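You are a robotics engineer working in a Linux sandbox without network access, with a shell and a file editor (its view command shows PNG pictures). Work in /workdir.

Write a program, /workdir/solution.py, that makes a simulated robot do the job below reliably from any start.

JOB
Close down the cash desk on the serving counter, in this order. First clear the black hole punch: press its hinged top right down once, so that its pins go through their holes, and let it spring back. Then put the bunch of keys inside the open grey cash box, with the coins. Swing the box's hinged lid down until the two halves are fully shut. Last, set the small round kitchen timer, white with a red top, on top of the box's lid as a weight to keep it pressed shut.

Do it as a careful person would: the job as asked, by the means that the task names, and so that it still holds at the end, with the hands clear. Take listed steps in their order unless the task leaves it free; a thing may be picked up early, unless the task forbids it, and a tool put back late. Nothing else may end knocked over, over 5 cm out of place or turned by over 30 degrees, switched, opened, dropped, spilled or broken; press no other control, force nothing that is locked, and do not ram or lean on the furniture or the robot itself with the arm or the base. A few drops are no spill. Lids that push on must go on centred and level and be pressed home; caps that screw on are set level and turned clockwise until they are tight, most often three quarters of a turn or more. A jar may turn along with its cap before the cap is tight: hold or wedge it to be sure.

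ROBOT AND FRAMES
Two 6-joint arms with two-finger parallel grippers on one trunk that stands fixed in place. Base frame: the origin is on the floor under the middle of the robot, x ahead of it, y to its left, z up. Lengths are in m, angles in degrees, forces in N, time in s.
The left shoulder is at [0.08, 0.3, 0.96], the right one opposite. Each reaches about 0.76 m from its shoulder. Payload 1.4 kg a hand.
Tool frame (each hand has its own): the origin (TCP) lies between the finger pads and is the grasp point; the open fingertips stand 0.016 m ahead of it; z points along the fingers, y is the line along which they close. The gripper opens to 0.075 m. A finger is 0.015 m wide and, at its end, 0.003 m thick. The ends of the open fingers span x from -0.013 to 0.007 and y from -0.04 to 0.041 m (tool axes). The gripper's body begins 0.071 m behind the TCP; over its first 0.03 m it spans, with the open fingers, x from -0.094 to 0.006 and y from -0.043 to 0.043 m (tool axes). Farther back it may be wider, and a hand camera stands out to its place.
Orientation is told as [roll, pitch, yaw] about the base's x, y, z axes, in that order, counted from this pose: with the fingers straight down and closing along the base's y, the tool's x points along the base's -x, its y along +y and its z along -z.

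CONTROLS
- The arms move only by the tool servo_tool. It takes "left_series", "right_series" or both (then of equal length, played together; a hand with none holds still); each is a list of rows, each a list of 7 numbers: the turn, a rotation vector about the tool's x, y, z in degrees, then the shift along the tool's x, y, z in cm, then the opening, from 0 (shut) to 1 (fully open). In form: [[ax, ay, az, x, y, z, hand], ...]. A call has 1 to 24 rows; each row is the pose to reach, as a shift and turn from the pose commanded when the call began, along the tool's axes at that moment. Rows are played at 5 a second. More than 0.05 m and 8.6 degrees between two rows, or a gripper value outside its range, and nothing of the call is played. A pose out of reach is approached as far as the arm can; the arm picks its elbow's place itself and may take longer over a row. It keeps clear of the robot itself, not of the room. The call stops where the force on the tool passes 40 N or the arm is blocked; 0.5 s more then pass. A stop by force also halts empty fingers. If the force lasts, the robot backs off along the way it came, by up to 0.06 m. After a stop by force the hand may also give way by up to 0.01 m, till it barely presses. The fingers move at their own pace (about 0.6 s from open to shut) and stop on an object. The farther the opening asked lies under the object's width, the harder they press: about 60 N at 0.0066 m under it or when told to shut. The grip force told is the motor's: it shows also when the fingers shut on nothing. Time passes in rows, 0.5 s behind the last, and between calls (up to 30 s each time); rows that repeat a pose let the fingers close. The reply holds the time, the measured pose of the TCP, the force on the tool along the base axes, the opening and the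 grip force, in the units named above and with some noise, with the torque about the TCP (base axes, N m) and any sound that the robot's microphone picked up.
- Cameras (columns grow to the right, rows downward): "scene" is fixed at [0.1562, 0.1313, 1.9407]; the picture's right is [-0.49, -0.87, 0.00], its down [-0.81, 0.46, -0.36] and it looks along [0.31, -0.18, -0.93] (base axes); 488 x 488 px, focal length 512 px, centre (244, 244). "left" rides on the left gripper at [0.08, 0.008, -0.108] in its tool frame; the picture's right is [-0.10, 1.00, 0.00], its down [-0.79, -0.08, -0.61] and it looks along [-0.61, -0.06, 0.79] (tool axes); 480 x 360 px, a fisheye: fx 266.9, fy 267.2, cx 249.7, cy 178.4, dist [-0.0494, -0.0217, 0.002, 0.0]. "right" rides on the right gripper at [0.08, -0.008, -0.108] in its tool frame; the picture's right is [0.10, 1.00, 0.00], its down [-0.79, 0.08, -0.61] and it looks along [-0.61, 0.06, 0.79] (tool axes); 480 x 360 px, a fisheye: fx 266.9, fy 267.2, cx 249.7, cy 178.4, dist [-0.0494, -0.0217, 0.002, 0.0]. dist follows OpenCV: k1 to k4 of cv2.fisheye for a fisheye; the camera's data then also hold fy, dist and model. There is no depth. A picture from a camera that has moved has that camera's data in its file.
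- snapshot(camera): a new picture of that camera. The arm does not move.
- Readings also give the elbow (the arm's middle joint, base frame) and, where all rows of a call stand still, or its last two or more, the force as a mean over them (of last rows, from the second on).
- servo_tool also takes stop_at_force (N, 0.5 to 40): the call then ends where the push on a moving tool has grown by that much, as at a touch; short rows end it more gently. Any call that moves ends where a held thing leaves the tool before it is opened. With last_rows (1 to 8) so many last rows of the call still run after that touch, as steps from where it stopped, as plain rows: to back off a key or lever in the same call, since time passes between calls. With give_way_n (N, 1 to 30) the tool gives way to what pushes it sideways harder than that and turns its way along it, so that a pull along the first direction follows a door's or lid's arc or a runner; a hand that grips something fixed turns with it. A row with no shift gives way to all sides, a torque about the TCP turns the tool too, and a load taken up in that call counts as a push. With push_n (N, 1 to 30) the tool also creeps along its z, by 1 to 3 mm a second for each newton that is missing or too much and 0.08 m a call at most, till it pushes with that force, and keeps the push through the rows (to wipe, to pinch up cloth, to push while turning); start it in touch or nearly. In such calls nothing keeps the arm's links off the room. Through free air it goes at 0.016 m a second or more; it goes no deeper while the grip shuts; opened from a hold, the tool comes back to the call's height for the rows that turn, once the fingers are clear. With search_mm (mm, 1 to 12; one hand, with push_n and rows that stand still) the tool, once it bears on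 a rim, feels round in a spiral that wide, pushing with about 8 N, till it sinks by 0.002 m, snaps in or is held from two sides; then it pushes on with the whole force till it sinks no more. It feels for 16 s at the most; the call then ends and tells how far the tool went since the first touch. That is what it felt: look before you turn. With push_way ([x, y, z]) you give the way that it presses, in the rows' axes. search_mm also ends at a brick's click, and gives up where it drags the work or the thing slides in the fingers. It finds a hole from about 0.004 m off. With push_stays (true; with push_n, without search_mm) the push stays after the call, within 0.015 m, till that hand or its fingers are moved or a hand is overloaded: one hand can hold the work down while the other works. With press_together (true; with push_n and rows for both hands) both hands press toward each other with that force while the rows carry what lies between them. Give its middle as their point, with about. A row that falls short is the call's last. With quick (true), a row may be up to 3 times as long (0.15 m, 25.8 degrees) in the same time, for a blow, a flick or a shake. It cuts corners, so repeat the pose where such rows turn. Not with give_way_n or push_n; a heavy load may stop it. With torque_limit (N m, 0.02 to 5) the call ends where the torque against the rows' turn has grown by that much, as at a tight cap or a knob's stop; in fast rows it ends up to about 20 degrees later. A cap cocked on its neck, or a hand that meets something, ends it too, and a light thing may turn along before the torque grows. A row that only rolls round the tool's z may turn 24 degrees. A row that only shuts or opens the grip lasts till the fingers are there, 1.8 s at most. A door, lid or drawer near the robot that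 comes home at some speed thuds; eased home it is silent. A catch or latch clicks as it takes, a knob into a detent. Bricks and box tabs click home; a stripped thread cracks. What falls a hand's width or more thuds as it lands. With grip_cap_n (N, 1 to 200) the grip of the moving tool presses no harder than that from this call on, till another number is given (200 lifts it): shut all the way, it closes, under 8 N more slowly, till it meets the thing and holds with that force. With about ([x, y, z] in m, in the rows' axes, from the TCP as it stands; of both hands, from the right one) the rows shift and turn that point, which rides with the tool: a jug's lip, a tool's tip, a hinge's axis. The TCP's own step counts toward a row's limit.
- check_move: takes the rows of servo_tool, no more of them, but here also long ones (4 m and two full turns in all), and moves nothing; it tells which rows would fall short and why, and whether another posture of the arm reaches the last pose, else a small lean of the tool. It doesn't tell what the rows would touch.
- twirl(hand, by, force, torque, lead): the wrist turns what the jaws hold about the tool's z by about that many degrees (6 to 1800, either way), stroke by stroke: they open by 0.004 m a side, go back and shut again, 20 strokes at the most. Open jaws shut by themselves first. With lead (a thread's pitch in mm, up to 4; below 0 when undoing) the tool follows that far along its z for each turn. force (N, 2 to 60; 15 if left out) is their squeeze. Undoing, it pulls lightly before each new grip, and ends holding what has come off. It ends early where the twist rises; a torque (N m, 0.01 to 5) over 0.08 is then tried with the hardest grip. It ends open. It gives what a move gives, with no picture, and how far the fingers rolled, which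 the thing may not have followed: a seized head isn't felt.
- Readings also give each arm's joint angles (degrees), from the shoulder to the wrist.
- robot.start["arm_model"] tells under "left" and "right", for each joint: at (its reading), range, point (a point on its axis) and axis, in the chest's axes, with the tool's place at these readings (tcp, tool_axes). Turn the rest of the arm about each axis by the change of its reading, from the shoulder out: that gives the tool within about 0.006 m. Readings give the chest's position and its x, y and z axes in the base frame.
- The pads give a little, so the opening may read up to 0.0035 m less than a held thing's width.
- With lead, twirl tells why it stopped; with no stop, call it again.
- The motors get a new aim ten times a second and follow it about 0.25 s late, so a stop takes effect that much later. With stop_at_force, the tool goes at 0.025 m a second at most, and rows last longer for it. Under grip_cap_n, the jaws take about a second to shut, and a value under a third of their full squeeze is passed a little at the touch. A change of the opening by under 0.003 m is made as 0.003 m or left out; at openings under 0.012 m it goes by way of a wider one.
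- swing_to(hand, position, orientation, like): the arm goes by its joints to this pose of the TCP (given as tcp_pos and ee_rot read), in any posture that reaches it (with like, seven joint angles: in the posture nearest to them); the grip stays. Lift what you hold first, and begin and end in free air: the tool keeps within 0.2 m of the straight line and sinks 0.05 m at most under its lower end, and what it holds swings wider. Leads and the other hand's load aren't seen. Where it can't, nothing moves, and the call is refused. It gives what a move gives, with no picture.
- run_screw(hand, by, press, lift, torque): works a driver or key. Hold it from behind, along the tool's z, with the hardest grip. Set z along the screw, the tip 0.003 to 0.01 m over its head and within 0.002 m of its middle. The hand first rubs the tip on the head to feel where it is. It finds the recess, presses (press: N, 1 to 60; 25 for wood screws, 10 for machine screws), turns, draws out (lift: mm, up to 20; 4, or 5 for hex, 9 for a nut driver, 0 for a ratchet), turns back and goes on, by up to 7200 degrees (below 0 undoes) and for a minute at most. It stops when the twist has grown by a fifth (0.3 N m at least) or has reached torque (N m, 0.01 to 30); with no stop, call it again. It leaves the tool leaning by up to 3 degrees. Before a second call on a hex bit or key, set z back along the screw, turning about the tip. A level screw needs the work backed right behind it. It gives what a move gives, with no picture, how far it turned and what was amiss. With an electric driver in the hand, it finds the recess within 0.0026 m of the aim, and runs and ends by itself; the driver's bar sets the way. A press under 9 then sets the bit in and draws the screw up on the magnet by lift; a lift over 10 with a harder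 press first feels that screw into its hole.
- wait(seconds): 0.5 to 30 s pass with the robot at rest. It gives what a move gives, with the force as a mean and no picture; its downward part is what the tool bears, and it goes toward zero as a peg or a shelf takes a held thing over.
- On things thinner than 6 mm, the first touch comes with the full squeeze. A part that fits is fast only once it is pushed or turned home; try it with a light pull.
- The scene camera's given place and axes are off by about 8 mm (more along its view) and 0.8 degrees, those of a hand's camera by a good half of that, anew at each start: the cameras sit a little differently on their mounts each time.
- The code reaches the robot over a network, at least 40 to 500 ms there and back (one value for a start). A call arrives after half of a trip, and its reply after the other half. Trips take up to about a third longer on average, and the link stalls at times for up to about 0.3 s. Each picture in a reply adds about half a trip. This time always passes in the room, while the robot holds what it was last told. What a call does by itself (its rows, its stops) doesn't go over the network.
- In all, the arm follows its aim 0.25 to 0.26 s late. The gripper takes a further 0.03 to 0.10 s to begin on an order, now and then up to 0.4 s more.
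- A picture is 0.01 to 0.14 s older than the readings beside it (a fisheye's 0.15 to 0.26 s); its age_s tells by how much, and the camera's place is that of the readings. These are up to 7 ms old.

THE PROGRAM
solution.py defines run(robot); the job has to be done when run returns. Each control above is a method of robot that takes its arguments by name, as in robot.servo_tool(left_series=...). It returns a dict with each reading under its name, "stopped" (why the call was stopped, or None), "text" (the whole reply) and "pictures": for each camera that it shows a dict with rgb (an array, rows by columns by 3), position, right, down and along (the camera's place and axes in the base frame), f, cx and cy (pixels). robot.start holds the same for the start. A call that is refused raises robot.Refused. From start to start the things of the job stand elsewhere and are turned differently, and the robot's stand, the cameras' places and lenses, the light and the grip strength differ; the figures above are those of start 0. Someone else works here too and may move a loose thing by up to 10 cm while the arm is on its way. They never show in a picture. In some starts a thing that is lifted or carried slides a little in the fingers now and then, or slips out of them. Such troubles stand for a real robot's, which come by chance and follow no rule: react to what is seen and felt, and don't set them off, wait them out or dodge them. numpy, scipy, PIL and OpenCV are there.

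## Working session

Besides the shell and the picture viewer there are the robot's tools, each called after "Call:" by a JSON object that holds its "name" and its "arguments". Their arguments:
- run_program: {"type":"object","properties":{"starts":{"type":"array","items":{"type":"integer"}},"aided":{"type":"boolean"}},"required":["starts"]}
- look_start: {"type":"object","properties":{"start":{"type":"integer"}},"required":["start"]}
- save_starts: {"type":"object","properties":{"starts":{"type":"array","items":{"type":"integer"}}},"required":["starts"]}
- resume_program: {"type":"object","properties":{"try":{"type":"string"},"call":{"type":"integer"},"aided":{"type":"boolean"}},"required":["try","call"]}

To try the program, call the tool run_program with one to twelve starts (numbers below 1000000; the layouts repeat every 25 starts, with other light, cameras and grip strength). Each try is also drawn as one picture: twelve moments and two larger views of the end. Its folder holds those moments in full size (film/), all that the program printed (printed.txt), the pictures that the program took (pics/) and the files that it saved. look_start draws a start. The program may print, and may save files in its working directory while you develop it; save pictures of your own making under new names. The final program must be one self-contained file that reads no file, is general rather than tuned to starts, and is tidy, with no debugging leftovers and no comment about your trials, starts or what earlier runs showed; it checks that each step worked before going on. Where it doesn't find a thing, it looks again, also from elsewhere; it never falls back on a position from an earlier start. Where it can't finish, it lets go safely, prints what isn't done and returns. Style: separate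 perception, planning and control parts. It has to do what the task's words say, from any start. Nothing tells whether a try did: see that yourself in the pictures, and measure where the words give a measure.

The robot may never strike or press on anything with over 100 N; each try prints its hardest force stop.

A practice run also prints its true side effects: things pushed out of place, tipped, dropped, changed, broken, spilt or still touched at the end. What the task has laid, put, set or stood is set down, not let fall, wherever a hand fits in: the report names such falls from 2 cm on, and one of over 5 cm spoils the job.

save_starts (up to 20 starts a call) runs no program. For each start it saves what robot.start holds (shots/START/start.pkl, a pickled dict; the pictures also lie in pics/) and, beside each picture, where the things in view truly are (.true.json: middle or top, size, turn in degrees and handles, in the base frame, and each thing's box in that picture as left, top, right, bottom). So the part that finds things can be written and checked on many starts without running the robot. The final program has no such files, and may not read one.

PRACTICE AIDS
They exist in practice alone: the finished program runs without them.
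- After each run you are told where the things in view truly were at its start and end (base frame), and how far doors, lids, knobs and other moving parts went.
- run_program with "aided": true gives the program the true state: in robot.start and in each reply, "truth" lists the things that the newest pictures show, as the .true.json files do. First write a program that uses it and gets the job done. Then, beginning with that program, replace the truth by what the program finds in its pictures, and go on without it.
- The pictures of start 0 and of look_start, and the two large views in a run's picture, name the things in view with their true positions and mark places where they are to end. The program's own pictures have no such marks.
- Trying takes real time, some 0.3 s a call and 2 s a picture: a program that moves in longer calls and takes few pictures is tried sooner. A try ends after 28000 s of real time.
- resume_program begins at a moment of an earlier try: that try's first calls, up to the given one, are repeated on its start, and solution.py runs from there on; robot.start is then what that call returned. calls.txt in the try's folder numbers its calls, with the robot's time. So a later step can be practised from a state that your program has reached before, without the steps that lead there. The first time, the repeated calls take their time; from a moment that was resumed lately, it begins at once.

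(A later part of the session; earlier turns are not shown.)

```bash
cd /workdir; ls; ls src work runs; wc -l src/* work/*.py; cat src/a_geometry.py
```

```text
pics
runs
shots
solution.py
src
start0
work
runs:
003_start0
004_start0
005_start14
006_start14

src:
a_geometry.py
b_shapes.py
c_vision.py
d_find.py

work:
a.png
b.png
base.py
bundle.py
cal_box.py
cal_box2.py
cal_fing.py
cal_punch.py
cal_timer.py
cam.py
dev.py
e1.py
e2.py
e3.py
hand1.py
hand2.py
m0.png
m1.png
m2.png
m3.png
m4.png
mont.py
o1.txt
o2.txt
ov.py
sheet.py
t_scene.py
  155 src/a_geometry.py
  103 src/b_shapes.py
  124 src/c_vision.py
  168 src/d_find.py
   86 work/base.py
   38 work/bundle.py
   33 work/cal_box.py
   23 work/cal_box2.py
   28 work/cal_fing.py
   30 work/cal_punch.py
   28 work/cal_timer.py
   29 work/cam.py
   27 work/dev.py
   34 work/e1.py
   37 work/e2.py
   18 work/e3.py
   17 work/hand1.py
   19 work/hand2.py
   12 work/mont.py
   38 work/ov.py
   23 work/sheet.py
   14 work/t_scene.py
 1084 total
"""Close down the cash desk: clear the punch, stow the keys, shut the box, weight its lid.

The file has five parts: geometry, the shapes of things, perception, planning and control.
All lengths are in metres and all poses in the robot's base frame.
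"""
from dataclasses import dataclass, replace

import cv2
import numpy as np
from scipy.spatial import ConvexHull
from scipy.spatial.transform import Rotation

# ======================================================================================
# Geometry
# ======================================================================================

UP = np.array([0.0, 0.0, 1.0])
FINGERS_DOWN = np.diag([-1.0, 1.0, -1.0])
RNG = np.random.default_rng(0)


def unit(v):
    return v / (np.linalg.norm(v, axis=-1, keepdims=True) + 1e-12)


def turn(axis, degrees):
    """Rotation matrices about the coordinate axis 0, 1 or 2."""
    angle = np.radians(np.asarray(degrees, float))
    i, j = (axis + 1) % 3, (axis + 2) % 3
    m = np.zeros(angle.shape + (3, 3))
    m[..., axis, axis] = 1.0
    m[..., i, i] = m[..., j, j] = np.cos(angle)
    m[..., j, i] = np.sin(angle)
    m[..., i, j] = -np.sin(angle)
    return m


def from_rotvec(degrees):
    return Rotation.from_rotvec(degrees, degrees=True).as_matrix()


def to_rotvec(matrix):
    return Rotation.from_matrix(matrix).as_rotvec(degrees=True)


def pointing(azimuth, tilt, roll=0.0, lean=0.0):
    """Tool axes for fingers raised by `tilt` from straight down, toward `azimuth`."""
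    return turn(2, azimuth) @ turn(0, lean) @ turn(1, -np.asarray(tilt)) @ turn(2, roll) @ FINGERS_DOWN


@dataclass
class Pose:
    """A place `p` and axes `R`; both may carry leading axes for a batch of poses."""
    p: np.ndarray
    R: np.ndarray

    def __getitem__(self, index):
        return Pose(self.p[index], self.R[index])

    def __matmul__(self, other):
        return Pose(self.at(other.p), self.R @ other.R)

    def at(self, point):
        """One local point, or one for each pose of the batch, in the outer frame."""
        return self.p + (self.R @ np.asarray(point, float)[..., None])[..., 0]

    def apply(self, points):
        """A list of local points in the outer frame, for each pose of the batch."""
        return self.p[..., None, :] + points @ np.swapaxes(self.R, -1, -2)

    def inverse(self):
        back = np.swapaxes(self.R, -1, -2)
        return Pose(-(back @ self.p[..., None])[..., 0], back)

    def shifted(self, shift):
        return Pose(self.p + shift, self.R)

    @property
    def yaw(self):
        return np.degrees(np.arctan2(self.R[..., 1, 0], self.R[..., 0, 0]))


def standing(x, y, z, yaw=0.0):
    return Pose(np.stack(np.broadcast_arrays(x, y, z), -1).astype(float), turn(2, yaw + 0.0 * np.asarray(x)))


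def stack(poses):
    return Pose(np.array([q.p for q in poses]), np.array([q.R for q in poses]))


def between(a, b, step, turn_step):
    """Poses on the straight way from a (left out) to b."""
    swing = to_rotvec(a.R.T @ b.R)
    count = int(np.ceil(max(np.linalg.norm(b.p - a.p) / step, np.linalg.norm(swing) / turn_step, 1.0)))
    return [Pose(a.p + t * (b.p - a.p), a.R @ from_rotvec(t * swing)) for t in np.arange(1, count + 1) / count]


def rounded_rectangle(half_x, half_y, radius, z, per_corner=4):
    """Corners of a level loop, counter-clockwise."""
    angle = np.radians(np.add.outer([0, 90, 180, 270], np.linspace(0, 90, per_corner))).ravel()
    sign = np.repeat([[1, 1], [-1, 1], [-1, -1], [1, -1]], per_corner, axis=0)
    xy = sign * [half_x - radius, half_y - radius] + radius * np.c_[np.cos(angle), np.sin(angle)]
    return np.c_[xy, np.full(len(xy), z)]


def circle(radius, z, count=32):
    angle = np.linspace(0, 2 * np.pi, count, endpoint=False)
    return np.c_[radius * np.cos(angle), radius * np.sin(angle), np.full(count, z)]


def cuboid(xs, ys, zs):
    return np.array([(x, y, z) for x in xs for y in ys for z in zs], float)


def sample_line(corners, spacing, closed=False):
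    """Evenly spaced points along a polyline, and its direction at each of them."""
    corners = np.asarray(corners, float)
    if closed:
        corners = np.vstack([corners, corners[:1]])
    legs = np.diff(corners, axis=0)
    run = np.r_[0.0, np.cumsum(np.linalg.norm(legs, axis=1))]
    count = max(1, round(run[-1] / spacing))
    marks = (np.arange(count) + 0.5) * run[-1] / count
    leg = np.searchsorted(run, marks) - 1
    return corners[leg] + unit(legs[leg]) * (marks - run[leg])[:, None], unit(legs[leg])


class Solid:
    """The convex hull of some points."""

    def __init__(self, *points):
        points = np.vstack(points)
        hull = ConvexHull(points)
        self.points = points[hull.vertices]
        self.planes = np.unique(hull.equations.round(6), axis=0)

    def moved(self, pose):
        return Solid(pose.apply(self.points))

    def outline(self, eye):
        """Corners of the silhouette as seen from `eye`, clockwise in a picture."""
        rays = self.points - eye
        ahead = unit(unit(rays).mean(0))
        right = unit(np.cross(ahead, np.eye(3)[np.argmin(np.abs(ahead))]))
        flat = np.c_[rays @ right, rays @ np.cross(ahead, right)] / np.maximum(rays @ ahead, 1e-4)[:, None]
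        return self.points[ConvexHull(flat).vertices]

    def hides(self, points, eye, grow):
        """Which points the solid, grown by `grow`, hides from `eye`."""
        at_point = points @ self.planes[:, :3].T + self.planes[:, 3] - grow
        at_eye = eye @ self.planes[:, :3].T + self.planes[:, 3] - grow
        crossing = at_point / np.where(np.abs(at_point - at_eye) < 1e-9, 1e-9, at_point - at_eye)
        enters = np.where(at_point > 0, crossing, 0.0).max(1)
        leaves = np.where(at_eye > 0, crossing, 1.0).min(1)
        return (enters < leaves) & ~((at_point > 0) & (at_eye > 0)).any(1)
```

```bash
cd /workdir; cat src/b_shapes.py src/c_vision.py
```

```text
# ======================================================================================
# Shapes of the hand and of the things
# ======================================================================================

COUNTER_Z = 0.88
FULL_OPENING = 0.075
TIP = np.array([0.0, 0.0, 0.0155])

# Sections of a finger in the tool frame: z, far x, near x, thickness at the near and far edge.
FINGER_SECTIONS = ((0.015, -0.0055, 0.007, 0.0018, 0.0018), (-0.014, -0.027, 0.007, 0.007, 0.004),
                   (-0.046, -0.047, 0.007, 0.020, 0.016), (-0.066, -0.088, 0.007, 0.0235, 0.0235))
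PALM = Solid(cuboid((-0.094, 0.006), (-0.044, 0.044), (-0.101, -0.071)))
FINGER_RACK = Solid(cuboid((-0.02, 0.006), (-0.04, 0.04), (-0.071, -0.061)))


def finger_corners(side, width):
    """Corners of each section: far inner, near inner, near outer, far outer."""
    corners = [[(far, 0, z), (near, 0, z), (near, thick_near, z), (far, thick_far, z)]
               for z, far, near, thick_near, thick_far in FINGER_SECTIONS]
    return (np.array(corners) + [0, width / 2, 0]) * [1, side, 1]


def hand_solids(width):
    fingers = [finger_corners(side, width) for side in (1, -1)]
    return [Solid(a, b) for finger in fingers for a, b in zip(finger, finger[1:])] + [PALM, FINGER_RACK]


def finger_edges(width):
    """The fingers' silhouette as their own camera sees it."""
    lines = [sample_line(np.vstack([c[2::-1, 0], c[:3, 2]]), 0.002)
             for c in (finger_corners(side, width) for side in (1, -1))]
    return [np.vstack(part) for part in zip(*lines)]


# The box's frame: x along the hinge, y from the front to the hinge, origin under its middle.
BOX_HALF = np.array([0.125, 0.084])
BOX_RIM_Z = 0.053
COIN_TOP_Z = 0.006
HINGE = np.array([0.0, 0.086, 0.054])
LID_THICK = 0.0305
LID_OPEN = 105.0
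HANDLE_HALF = np.array([0.055, 0.005])
BOX_RIM = rounded_rectangle(*BOX_HALF, 0.011, BOX_RIM_Z)
BOX_BASE = Solid(BOX_RIM, rounded_rectangle(0.119, 0.0765, 0.011, 0.001))
LID_RIM = rounded_rectangle(*BOX_HALF, 0.011, 0.0)
LID = Solid(LID_RIM, rounded_rectangle(0.1228, 0.0812, 0.011, 0.0237),
            rounded_rectangle(0.111, 0.070, 0.011, LID_THICK))


def lid_pose(angle):
    """The lid's frame in the box's frame; its origin is the middle of the lid's rim."""
    axes = turn(0, -np.asarray(angle, float))
    return Pose(HINGE - axes @ (HINGE * [1, 1, 0]), axes)


def box_parts(angle):
    """The solids of the box with its lid at this angle, and its sharp rims."""
    lid = lid_pose(angle)
    return [BOX_BASE, LID.moved(lid)], [BOX_RIM, lid.apply(LID_RIM)]


# The punch's frame: x from the lever's raised end to its hinge.
PUNCH_PIVOT = np.array([0.029, 0.0, 0.034])
PUNCH_BUTTON = np.array([-0.036, 0.0, 0.0722])
PUNCH_STROKE = 16.0
PUNCH_BASE = Solid(*(rounded_rectangle(0.0525, 0.0575, 0.011, z) for z in (0.0, 0.011)))
PUNCH_FRAME = Solid(cuboid((0.0, 0.04), (-0.0486, 0.0486), (0.007, 0.04)))
PUNCH_LEVER = Solid([(x, side * y, z) for side in (1, -1) for x, y, z in (
    (-0.044, 0.051, 0.074), (-0.048, 0.049, 0.070), (-0.045, 0.053, 0.0613), (-0.025, 0.051, 0.0703),
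    (0.0, 0.051, 0.0607), (0.02, 0.051, 0.049), (0.0377, 0.053, 0.035), (0.0377, 0.053, 0.03))])


def lever_pose(angle):
    axes = turn(1, -np.asarray(angle, float))
    return Pose(PUNCH_PIVOT - axes @ PUNCH_PIVOT, axes)


def punch_parts(angle=0.0):
    return [PUNCH_BASE, PUNCH_FRAME, PUNCH_LEVER.moved(lever_pose(angle))], []


TIMER_RADIUS = 0.031
TIMER_HEIGHT = 0.061
TIMER_CAP = Solid(circle(0.0304, 0.0485), circle(0.0279, 0.0564), circle(0.019, TIMER_HEIGHT))
TIMER = Solid(TIMER_CAP.points, circle(TIMER_RADIUS, 0.0))

# The keys' frame: x from the ring along the middle key; the blue head lies lowest, toward -y.
KEY_RING = np.array([-0.021, 0.0, 0.0])
KEY_HEADS = np.array([-0.0045, 0.0, 0.0])
KEY_HEADS_WIDTH = 0.045
KEY_BLUE = np.array([[-0.006, -0.017, 0.0], [-0.0105, -0.0145, 0.0], [-0.0015, -0.0135, 0.0]])


def key_edges():
    blade = np.array([(0.0275, 0.0045), (0.051, 0.0045), (0.0555, 0.0), (0.051, -0.0045), (0.0275, -0.0045)])
    head = np.array([(0.006, 0.0108), (0.025, 0.0108), (0.0275, 0.0045)])
    lines = [sample_line(circle(0.0135, 0.004)[7:26] + KEY_RING, 0.003)]
    for angle, z, side in ((30, 0.006, 1), (0, 0.004, 0), (-30, 0.002, -1)):
        for flat in [blade] + [head * [1, side]] * abs(side):
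            lines.append(sample_line(Pose(KEY_RING, turn(2, angle)).apply(np.c_[flat, np.full(len(flat), z)]), 0.003))
    return [np.vstack(part) for part in zip(*lines)]


# ======================================================================================
# Perception
# ======================================================================================

class View:
    """A picture with its camera."""

    def __init__(self, picture):
        self.rgb = picture["rgb"]
        u, _, v = np.linalg.svd(np.array([picture["right"], picture["down"], picture["along"]], float).T)
        self.pose = Pose(np.array(picture["position"], float), u @ v)
        self.focal = np.array([picture["f"], picture.get("fy", picture["f"])])
        self.centre = np.array([picture["cx"], picture["cy"]]) - 0.5
        self.lens = np.array(picture["dist"]) if picture.get("model") == "fisheye" else None
        self.blind = np.zeros(self.rgb.shape[:2], bool)

    def _stretch(self, angle):
        k, s = self.lens, angle * angle
        return 1 + s * (k[0] + s * (k[1] + s * (k[2] + s * k[3])))

    def project(self, points):
        v = (points - self.pose.p) @ self.pose.R
        if self.lens is None:
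            return v[..., :2] / np.maximum(v[..., 2:], 1e-3) * self.focal + self.centre
        off = np.hypot(v[..., 0], v[..., 1]) + 1e-12
        angle = np.minimum(np.arctan2(off, v[..., 2]), 1.5)
        return v[..., :2] * (angle * self._stretch(angle) / off)[..., None] * self.focal + self.centre

    def rays(self, pixels):
        flat = (np.asarray(pixels, float) - self.centre) / self.focal
        if self.lens is None:
            return unit(np.concatenate([flat, np.ones_like(flat[..., :1])], -1)) @ self.pose.R.T
        angle = radius = np.linalg.norm(flat, axis=-1, keepdims=True)
        for _ in range(10):
            angle = np.minimum(radius / self._stretch(angle), 1.5)
        return np.concatenate([unit(flat) * np.sin(angle), np.cos(angle)], -1) @ self.pose.R.T

    def on_level(self, pixels, z):
        rays = self.rays(pixels)
        return self.pose.p + rays * (z - self.pose.p[2]) / np.minimum(rays[..., 2:], -1e-3)

    def sample(self, image, points, outside=0):
        """The image's values at a two-dimensional array of points."""
        pixels = self.project(points).astype(np.float32)
        return cv2.remap(image, pixels, None, cv2.INTER_LINEAR, borderValue=outside)

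    def sees(self, points):
        return self.sample(self.blind.astype(np.float32), points[None], 1)[0] < 0.01

    def cover(self, solids, pad):
        """Mark what lies behind these solids as not seen."""
        mask = np.zeros(self.blind.shape, np.uint8)
        for solid in solids:
            border = self.project(sample_line(solid.outline(self.pose.p), 0.003, closed=True)[0])
            cv2.fillPoly(mask, [border.round().astype(np.int32)], 1)
        self.blind |= cv2.dilate(mask, cv2.getStructuringElement(cv2.MORPH_ELLIPSE, (2 * pad + 1,) * 2)) > 0

    def log_colours(self):
        return np.log(cv2.GaussianBlur(self.rgb.astype(np.float32), (0, 0), 0.8) + 25.0)


class EdgeMap:
    """How well each pixel passes for an edge of each direction, at several blurs.

    With `signed`, only edges count where the image falls toward the outside of a shape.
    """
    BINS = 24
    BLURS = (8.0, 4.0, 2.0, 1.0)

    def __init__(self, view, image, typical, signed=False):
        self.view = view
        image = np.atleast_3d(image)
        gx, gy = (np.atleast_3d(cv2.Scharr(image, cv2.CV_32F, *d, scale=1 / 32)) for d in ((1, 0), (0, 1)))
        xx, xy, yy = (gx * gx).mean(2), (gx * gy).mean(2), (gy * gy).mean(2)
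        size = np.sqrt(xx + yy)
        if signed:
            facing = np.arctan2(-gy.mean(2), -gx.mean(2))
        else:
            facing = 0.5 * np.arctan2(2 * xy, xx - yy)
        rows, cols = np.indices(size.shape, dtype=np.float32)
        dx, dy = 1.5 * np.cos(facing), 1.5 * np.sin(facing)
        beside = np.maximum(*(cv2.remap(size, cols + s * dx, rows + s * dy, cv2.INTER_LINEAR) for s in (1, -1)))
        crest = np.clip((size - beside) / (0.15 * size + 1e-6) + 0.5, 0, 1)
        strength = crest * size ** 2 / (size ** 2 + typical ** 2) * ~view.blind
        layers = []
        for k in range(self.BINS if signed else self.BINS // 2):
            agree = np.cos(facing - np.float32(2 * np.pi * k / self.BINS))
            layers.append(strength * (np.maximum(agree, 0) if signed else agree) ** 16)
        self.height, self.count = size.shape[0], len(layers)
        self.maps = {blur: np.vstack([cv2.GaussianBlur(layer, (0, 0), blur) for layer in layers]) * (0.6 + blur)
                     for blur in self.BLURS}

    def response(self, poses, points, directions, blur=1.0):
        """The edge response at each model point, for each pose of a batch."""
        pixels = self.view.project(poses.apply(points))
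        way = self.view.project(poses.apply(points + 0.001 * directions)) - pixels
        layer = np.round(np.arctan2(-way[..., 0], way[..., 1]) * self.BINS / (2 * np.pi)) % self.count
        inside = (pixels[..., 1] > 0) & (pixels[..., 1] < self.height - 1)
        pixels[..., 1] += layer * self.height
        return inside * cv2.remap(self.maps[blur], pixels.astype(np.float32), None, cv2.INTER_LINEAR)


def search(score, spread, blurs=EdgeMap.BLURS, count=500, prior=0.003):
    """The small correction that maximises score(batch, blur), by the cross-entropy method."""
    spread = np.asarray(spread, float)
    mean, shape = np.zeros(len(spread)), np.eye(len(spread))
    best = mean
    for blur in np.repeat(blurs, 4):
        batch = np.vstack([best, RNG.multivariate_normal(mean, shape, count)])
        value = score(batch * spread, blur) - prior * (batch ** 2).sum(1)
        elite = batch[np.argsort(-value)[:count // 12]]
        best, mean = elite[0], elite.mean(0)
        shape = 1.6 * np.cov(elite.T) + 0.1 * shape
    return best * spread


def visible_edges(solids, creases, eye, spacing):
    """Points and directions along the outlines of the solids and along sharp creases."""
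    loops = [solid.outline(eye) for solid in solids] + list(creases)
    points, directions = (np.vstack(part) for part in zip(*(sample_line(c, spacing, True) for c in loops)))
    seen = ~np.any([solid.hides(points, eye, -0.0012) for solid in solids], axis=0)
    return points[seen], directions[seen]
```

```bash
cd /workdir; cat src/d_find.py; cat work/base.py work/dev.py work/sheet.py work/t_scene.py
```

```text
@dataclass
class Sighting:
    """Where a thing was seen, how well its edges matched (0 to 1) and which share of them was in view."""
    pose: Pose
    match: float = 0.0
    share: float = 0.0

    @property
    def merit(self):
        return self.match * min(1.0, self.share / 0.6) ** 0.5


def nudged(pose, pivot, change):
    """The pose turned about `pivot` by change[:3] (degrees) and shifted by change[3:]."""
    axes = from_rotvec(change[..., :3])
    return Pose(pivot + change[..., 3:] + axes @ (pose.p - pivot), axes @ pose.R)


def fit(edges, model, guess, spread, pivot=None, blurs=EdgeMap.BLURS, count=500, bonus=None):
    """Move the model (points, directions) from `guess` onto the picture's edges."""
    pivot = guess.p if pivot is None else pivot

    def score(change, blur):
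        poses = nudged(guess, pivot, change)
        return edges.response(poses, *model, blur).mean(1) + (bonus(poses) if bonus else 0.0)

    return judge(edges, model, nudged(guess, pivot, search(score, spread, blurs, count)))


def judge(edges, model, pose):
    seen = edges.view.sees(pose.apply(model[0]))
    response = edges.response(pose[None], *model)[0]
    return Sighting(pose, response[seen].sum() / max(seen.sum(), 1), seen.mean())


def seen_from(view, parts, pose, spacing):
    return visible_edges(*parts, pose.inverse().at(view.pose.p), spacing)


def colour_edges(view):
    return EdgeMap(view, view.log_colours(), 0.03)


def work_area(step):
    """A grid over the part of the counter that the arms can reach."""
    x, y = np.meshgrid(np.arange(0.34, 0.78, step), np.arange(-0.7, 0.6, step), indexing="ij")
    return np.stack([x, y, np.full(x.shape, COUNTER_Z)], -1)


def peaks(points, values, apart, count):
    """Indices of the highest values whose points lie at least `apart` from each other."""
    chosen, values = [], np.array(values, float)
    while len(chosen) < count and np.isfinite(values.max()):
        chosen.append(values.argmax())
        values[np.linalg.norm(points - points[chosen[-1]], axis=-1) < apart] = -np.inf
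    return chosen


def sweep(edges, model, places, yaws, blur, count, apart):
    """The best few upright poses of a model among all these places and turns."""
    scores = np.array([edges.response(standing(*places.T, yaw), *model, blur).mean(1) for yaw in yaws])
    return [standing(*places[i], yaws[scores[:, i].argmax()]) for i in peaks(places, scores.max(0), apart, count)]


def flat_spread(shift, yaw):
    return [0.01, 0.01, yaw, shift, shift, 1e-5]


def find_box(view, edges, angles=(LID_OPEN,)):
    """Search a view from above for the box; gives its sighting and the lid's angle."""
    top = BOX_RIM if max(angles) > 0 else lid_pose(0.0).apply(LID_RIM + 0.012 * UP)
    places = work_area(0.008).reshape(-1, 3)
    places = places[view.sees(places)]
    found = []
    for pose in sweep(edges, sample_line(top, 0.025, True), places, np.arange(0, 180, 4.0), 2.0, 6, 0.025):
        for guess in (pose, pose @ standing(0, 0, 0, 180)):
            for angle in angles:
                model = seen_from(view, box_parts(angle), guess, 0.012)
                found.append((fit(edges, model, guess, flat_spread(0.005, 2.0), blurs=(2.0, 1.0), count=150), angle))
    best, angle = max(found, key=lambda f: f[0].merit)
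    model = seen_from(view, box_parts(angle), best.pose, 0.006)
    return fit(edges, model, best.pose, [0.5, 0.5, 1.0, 0.005, 0.005, 0.01], blurs=(2.0, 1.0)), angle


def find_punch(view, edges):
    """Search a view from above for the punch: dark all round its outline, and plain on top."""
    colours = view.log_colours()
    dark = EdgeMap(view, -colours.mean(2), 0.06, signed=True)
    places = work_area(0.008).reshape(-1, 3)
    places = places[view.sees(places)]
    foot = sample_line(rounded_rectangle(0.0525, 0.0575, 0.011, 0.02)[::-1], 0.015, True)
    top = PUNCH_PIVOT + np.array([(x, y, 0.008 - 0.45 * x) for x in np.linspace(-0.06, -0.01, 9)
                                  for y in np.linspace(-0.04, 0.04, 11)])
    found = []
    for pose in sweep(dark, foot, places, np.arange(-45, 45, 9.0), 4.0, 8, 0.06):
        model = seen_from(view, punch_parts(), pose, 0.005)
        sighting = fit(dark, model, pose, flat_spread(0.008, 6.0), blurs=(4.0, 2.0, 1.0), count=200)
        surface = view.sample(colours, sighting.pose.apply(top)[None])[0]
        mottled = np.diff(np.percentile(surface.mean(1), [10, 90]))[0]
        tinted = np.median(surface[:, 0] - 2 * surface[:, 1] + surface[:, 2])
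        found.append(replace(sighting, match=sighting.match - 0.5 * max(mottled - 0.3, 0) - 2 * max(tinted - 0.06, 0)))
    return max(found, key=lambda s: s.merit)


def redness(view):
    colours = view.log_colours()
    return colours[..., 0] - np.maximum(colours[..., 1], colours[..., 2]) - np.abs(colours[..., 1] - colours[..., 2])


def find_timer(view, level, depth_spread=1e-5):
    """Search for the timer's red cap, the timer standing at height `level`."""
    red = redness(view)
    edges = EdgeMap(view, red, 0.05, signed=True)
    mask = (red > 0.42) & (view.rgb[..., 0] > 60) & ~view.blind
    _, _, stats, centres = cv2.connectedComponentsWithStats(mask.astype(np.uint8))
    disc = np.vstack([circle(r, 0.057, 12) for r in (0.008, 0.016, 0.024)])
    found = [Sighting(standing(0, 0, level))]
    for index in 1 + np.argsort(-stats[1:, cv2.CC_STAT_AREA])[:8]:
        guess = standing(*view.on_level(centres[index], level + 0.055)[:2], level)
        if stats[index, cv2.CC_STAT_AREA] < 40 or not (0.3 < guess.p[0] < 0.85 and abs(guess.p[1]) < 0.75):
            continue
        model = seen_from(view, ([TIMER_CAP], []), guess, 0.003)
        sighting = fit(edges, model, guess, [0.01, 0.01, 0.01, 0.012, 0.012, depth_spread], count=300)
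        inside = sighting.pose.apply(disc)
        inside = inside[view.sees(inside)]
        filled = np.mean(view.sample(red, inside[None]) > 0.3) if len(inside) else 0.0
        found.append(replace(sighting, match=sighting.match * filled))
    return max(found, key=lambda s: s.merit)


def find_keys(view, edges, level, depth_spread=1e-5, near=None):
    """Search for the keys at height `level`: a small blue patch with three blades beside it."""
    colours = view.log_colours()
    blue = colours[..., 2] - 0.5 * (colours[..., 0] + colours[..., 1])
    grid = work_area(0.002) * [1, 1, 0] + level * UP
    plan = view.sample(blue, grid)
    plan = cv2.GaussianBlur(plan, (0, 0), 1.5) - cv2.medianBlur(np.uint8(np.clip(plan * 200 + 128, 0, 255)), 21) / 200 + 0.64
    plan[view.sample(view.blind.astype(np.float32), grid, 1) > 0] = -np.inf
    if near is not None:
        plan[np.linalg.norm(grid[..., :2] - near[0][:2], axis=-1) > near[1]] = -np.inf
    model = key_edges()
    beside = sample_line(circle(0.052, 0.0), 0.008, True)[0]
    found = [Sighting(standing(0, 0, level))]
    for index in peaks(grid.reshape(-1, 3), plan.ravel(), 0.03, 6):
        spot = grid.reshape(-1, 3)[index]

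        def blueness(poses):
            around = np.median(view.sample(blue, spot + beside[None]))
            return np.clip(view.sample(blue, poses.apply(KEY_BLUE)).mean(1) - around, 0, 0.3)

        yaws = np.arange(0, 360, 6.0)
        poses = Pose(spot - turn(2, yaws) @ KEY_BLUE.mean(0), turn(2, yaws))
        rough = edges.response(poses, *model, 2.0).mean(1)
        for i in peaks(poses.R[:, 0], rough, 0.3, 3):
            sighting = fit(edges, model, poses[i], [0.01, 0.01, 6.0, 0.003, 0.003, depth_spread],
                           blurs=(2.0, 1.0, 1.0), count=200, bonus=blueness)
            crossed = judge(edges, (model[0], np.cross(model[1], UP)), sighting.pose).match
            found.append(replace(sighting, match=sighting.match - crossed + 0.5 * blueness(sighting.pose[None])[0]))
    return max(found, key=lambda s: s.merit)


def find_mount(view, tool, width):
    """Where the hand's camera truly sits in the tool frame, from how it sees its fingers."""
    spread = [0.2, 0.2, 0.2, 0.004, 0.004, 0.004]
    sighting = fit(colour_edges(view), finger_edges(width), tool, spread, count=800)
    return sighting.pose.inverse() @ view.pose, sighting.match
import numpy as np, cv2, pickle, json
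from scipy.spatial.transform import Rotation as Rot

DOWN = np.diag([-1.0, 1.0, -1.0])
SIDE = {"left": 1.0, "right": -1.0}
UPPER, FORE, FORE_BEND, WRIST = 0.26395, 0.25224, np.radians(13.76), 0.074
WRIST_IN_TOOL = np.array([-0.0425, 0.0, -0.1667])
LIM = np.radians([[-148, 173], [-88, 118], [2, 175], [-88, 88], [-88, 88], [-118, 118]])

def rx(a):
    a=np.asarray(a,float); c,s=np.cos(a),np.sin(a); o=np.ones_like(a); z=0*o
    return np.stack([np.stack([o,z,z],-1),np.stack([z,c,-s],-1),np.stack([z,s,c],-1)],-2)
def ry(a):
    a=np.asarray(a,float); c,s=np.cos(a),np.sin(a); o=np.ones_like(a); z=0*o
    return np.stack([np.stack([c,z,s],-1),np.stack([z,o,z],-1),np.stack([-s,z,c],-1)],-2)
def rz(a):
    a=np.asarray(a,float); c,s=np.cos(a),np.sin(a); o=np.ones_like(a); z=0*o
    return np.stack([np.stack([c,-s,z],-1),np.stack([s,c,z],-1),np.stack([z,z,o],-1)],-2)
def from_rpy(rpy): return Rot.from_euler("xyz", rpy, degrees=True).as_matrix() @ DOWN
def to_rpy(R): return Rot.from_matrix(R @ DOWN).as_euler("xyz", degrees=True)
def orient(az, tilt, roll=0, lean=0):
    return rz(np.radians(az)) @ ry(-np.radians(tilt)) @ rx(np.radians(lean)) @ rz(np.radians(roll)) @ DOWN

def fk(hand, q):
    q=np.asarray(q,float)
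    base=np.array([0.06,0.3*SIDE[hand],0.96])
    A=rz(q[...,0])
    def along(a): return (A@np.stack([np.sin(a),0*a,np.cos(a)],-1)[...,None])[...,0]
    sh=base+0.02*A[...,:,0]
    el=sh+UPPER*along(q[...,1])
    j5=el+FORE*along(q[...,1]+q[...,2]-FORE_BEND)
    phi=q[...,1]+q[...,2]+q[...,3]
    w=j5+WRIST*along(phi)
    R=A@ry(phi-np.pi)@rx(q[...,4])@rz(q[...,5])@DOWN
    return w-R@WRIST_IN_TOOL,R

def ik(hand,p,R):
    base=np.array([0.06,0.3*SIDE[hand],0.96])
    w=p+R@WRIST_IN_TOOL-base
    q0=np.arctan2(w[...,1],w[...,0])
    M=rz(-q0)@R@DOWN
    q4=np.arcsin(np.clip(-M[...,1,2],-1,1))
    q5=np.arctan2(M[...,1,0],M[...,1,1])
    phi=np.arctan2(M[...,0,2],M[...,2,2])+np.pi
    r=np.hypot(w[...,0],w[...,1])-0.02-WRIST*np.sin(phi); h=w[...,2]-WRIST*np.cos(phi)
    d=np.hypot(r,h)
    bend=np.arccos(np.clip((d*d-UPPER**2-FORE**2)/(2*UPPER*FORE),-1,1))
    q1=np.arctan2(r,h)-np.arctan2(FORE*np.sin(bend),UPPER+FORE*np.cos(bend))
    q2=bend+FORE_BEND
    q=np.stack([q0,q1,q2,phi-q1-q2,q4,q5],-1)
    m=np.minimum(q-LIM[:,0],LIM[:,1]-q).min(-1)
    return q,np.degrees(np.minimum(m,bend-np.radians(15)))

class Rig:
    def __init__(s,robot):
        s.robot=robot; s.last=robot.start; s.log=[]; s.open={'left':1.0,'right':1.0}; s.n=0
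    def pose(s,h): return np.array(s.last[h+'_tcp_pos']),from_rpy(s.last[h+'_ee_rot'])
    def note(s,r,tag,h=None):
        s.last=r; s.n+=1
        s.log.append((tag,r))
        hs=[h] if h else []
        print(s.n,tag,r['stopped'] or '',*[(r[k+'_tcp_pos'],r[k+'_ee_rot'],'F',r[k+'_contact_force'],r[k+'_width'],r[k+'_grip_force']) for k in hs])
        extra=[l for l in r['text'].split('\n') if not l.startswith(('left','right','clock','chest'))]
        if extra: print('   ',extra)
        return r
    def follow(s,h,poses,opening=None,tag='move',**kw):
        if opening is not None: s.open[h]=opening
        p0,R0=s.pose(h)
        for i in range(0,len(poses),24):
            rows=[[*np.degrees(Rot.from_matrix(R0.T@R).as_rotvec()),*(100*R0.T@(p-p0)),s.open[h]] for p,R in poses[i:i+24]]
            r=s.note(s.robot.servo_tool(**{h+'_series':[[float(v) for v in x] for x in rows]},**kw),tag,h)
            if r['stopped']: return r
            p0,R0=poses[i:i+24][-1]
        return r
    def line(s,h,p,R=None,step=0.02,turn=6,hold=0,**kw):
        p0,R0=s.pose(h); p=np.array(p,float)
        if R is None: R=R0
        rv=Rot.from_matrix(R0.T@R).as_rotvec()
        n=int(max(1,np.ceil(np.linalg.norm(p-p0)/step),np.ceil(np.degrees(np.linalg.norm(rv))/turn)))
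        poses=[(p0+(p-p0)*t,R0@Rot.from_rotvec(rv*t).as_matrix()) for t in np.arange(1,n+1)/n]
        m=min(ik(h,*x)[1] for x in poses)
        if m<0: print('   ik margin',m)
        return s.follow(h,poses+poses[-1:]*hold,**kw)
    def snap(s,c):
        r=s.robot.snapshot(camera=c); s.n+=1; s.log.append(('snap '+c,{**s.last,**r})); return r['pictures'][c]
    def save(s): pickle.dump(s.log,open('log.pkl','wb'))
import sys,pickle,json,glob,time,os
import numpy as np, cv2
sys.path.insert(0,'/workdir/work')
def loadsrc(g,upto='z'):
    for f in sorted(glob.glob('/workdir/src/*.py')):
        if os.path.basename(f)[0]<=upto: exec(compile(open(f).read(),f,'exec'),g)
def start(s): return pickle.load(open(f'/workdir/shots/{s}/start.pkl','rb'))
def things(lst):
    o={'coins':[]}
    for t in lst:
        if t['name']=='coin': o['coins'].append(t['centre'])
        elif 'centre' in t: o[t['name']]=t
    return o
def true(s): return things(json.load(open(f'/workdir/shots/{s}/pics/000_scene.true.json'))['things'])
def log(n): return pickle.load(open(glob.glob(f'/workdir/runs/{n:03d}_*/log.pkl')[0],'rb'))
def dots(view,pts,k=2,im=None,col=(0,255,0),gamma=1.0):
    if im is None: im=cv2.resize((255*(view.rgb/255.)**gamma).astype(np.uint8),None,fx=k,fy=k,interpolation=cv2.INTER_CUBIC)
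    for u in view.project(np.asarray(pts,float).reshape(-1,3)):
        x,y=((u+0.5)*k-0.5).round().astype(int)
        im[max(y,0):max(y+2,0),max(x,0):max(x+2,0)]=col
    return im
def show(ims,cols,name='a'):
    h=max(i.shape[0] for i in ims); w=max(i.shape[1] for i in ims); o=[]
    for i in ims:
        c=np.zeros((h,w,3),np.uint8); c[:i.shape[0],:i.shape[1]]=i if i.ndim==3 else i[...,None]; o.append(c)
    while len(o)%cols: o.append(0*o[0])
    cv2.imwrite(f'/workdir/work/{name}.png',np.vstack([np.hstack(o[i:i+cols]) for i in range(0,len(o),cols)])[...,::-1])
import sys,cv2,numpy as np,glob,os
def sheet(files,out,cols=3,w=600,flip=True):
    ims=[]
    for f in files:
        im=cv2.imread(f)
        if flip and 'scene' not in f and 'pics/' in f: im=im[::-1,::-1].copy()
        h=int(w*0.75)
        s=min(w/im.shape[1],h/im.shape[0]) if any('scene' not in x for x in files) else w/im.shape[1]
        if all('scene' in x for x in files): h=w
        im=cv2.resize(im,None,fx=s,fy=s,interpolation=cv2.INTER_CUBIC if s>1 else cv2.INTER_AREA)
        c=np.zeros((h,w,3),np.uint8); c[:im.shape[0],:im.shape[1]]=im[:h,:w]
        cv2.putText(c,os.path.basename(f)[:-4],(3,16),0,0.55,(0,255,0),1)
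        ims.append(c)
    while len(ims)%cols: ims.append(0*ims[0])
    cv2.imwrite(out,np.vstack([np.hstack(ims[i:i+cols]) for i in range(0,len(ims),cols)]))
if __name__=='__main__':
    d=glob.glob(f'/workdir/runs/{int(sys.argv[1]):03d}_*')[0]
    cols=int(sys.argv[2]); w=int(sys.argv[3])
    fs=sorted(glob.glob(d+'/pics/*.png'))
    if len(sys.argv)>4:
        if sys.argv[4].isdigit(): fs=[f for n in sys.argv[4:] for f in fs if int(os.path.basename(f).split('_')[0])==int(n)]
        else: fs=[f for f in fs if any(k in os.path.basename(f) for k in sys.argv[4:])]
    sheet(fs,'/workdir/work/a.png',cols,w)
from dev import *; loadsrc(globals(),'d')
np.set_printoptions(precision=0,suppress=True,linewidth=200)
def wrap(a): return (a+180)%360-180
for s in map(int,sys.argv[1:]):
    t0=time.time(); v=View(start(s)['pictures']['scene']); T=true(s); E=colour_edges(v)
    b,_=find_box(v,E); t1=time.time()
    tb=standing(*T['cash box']['centre'][:2],.88,T['cash box']['yaw'])
    up=standing(*b.pose.p[:2],.88,b.pose.yaw); v.pose=(up@b.pose.inverse())@v.pose
    off=up.p-tb.p
    v.cover([x.moved(up) for x in box_parts(105)[0]],1)
    p=find_punch(v,E); t2=time.time(); ti=find_timer(v,.88); k=find_keys(v,E,.88)
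    def d(x,n,y0=0): 
        return f"{1000*(x.pose.p-off-T[n]['centre'])[:2]} {wrap(x.pose.yaw-T[n]['yaw']-y0):4.0f} m{x.match:.2f} s{x.share:.2f}"
    print(s,f'box {1000*off[:2]} {wrap(up.yaw-tb.yaw):.1f} m{b.match:.2f} | punch',d(p,'hole punch',90),'| timer',d(ti,'kitchen timer'),'| keys',d(k,'bunch of keys'),f'{t1-t0:.1f} {t2-t1:.1f} {time.time()-t2:.1f}')
```

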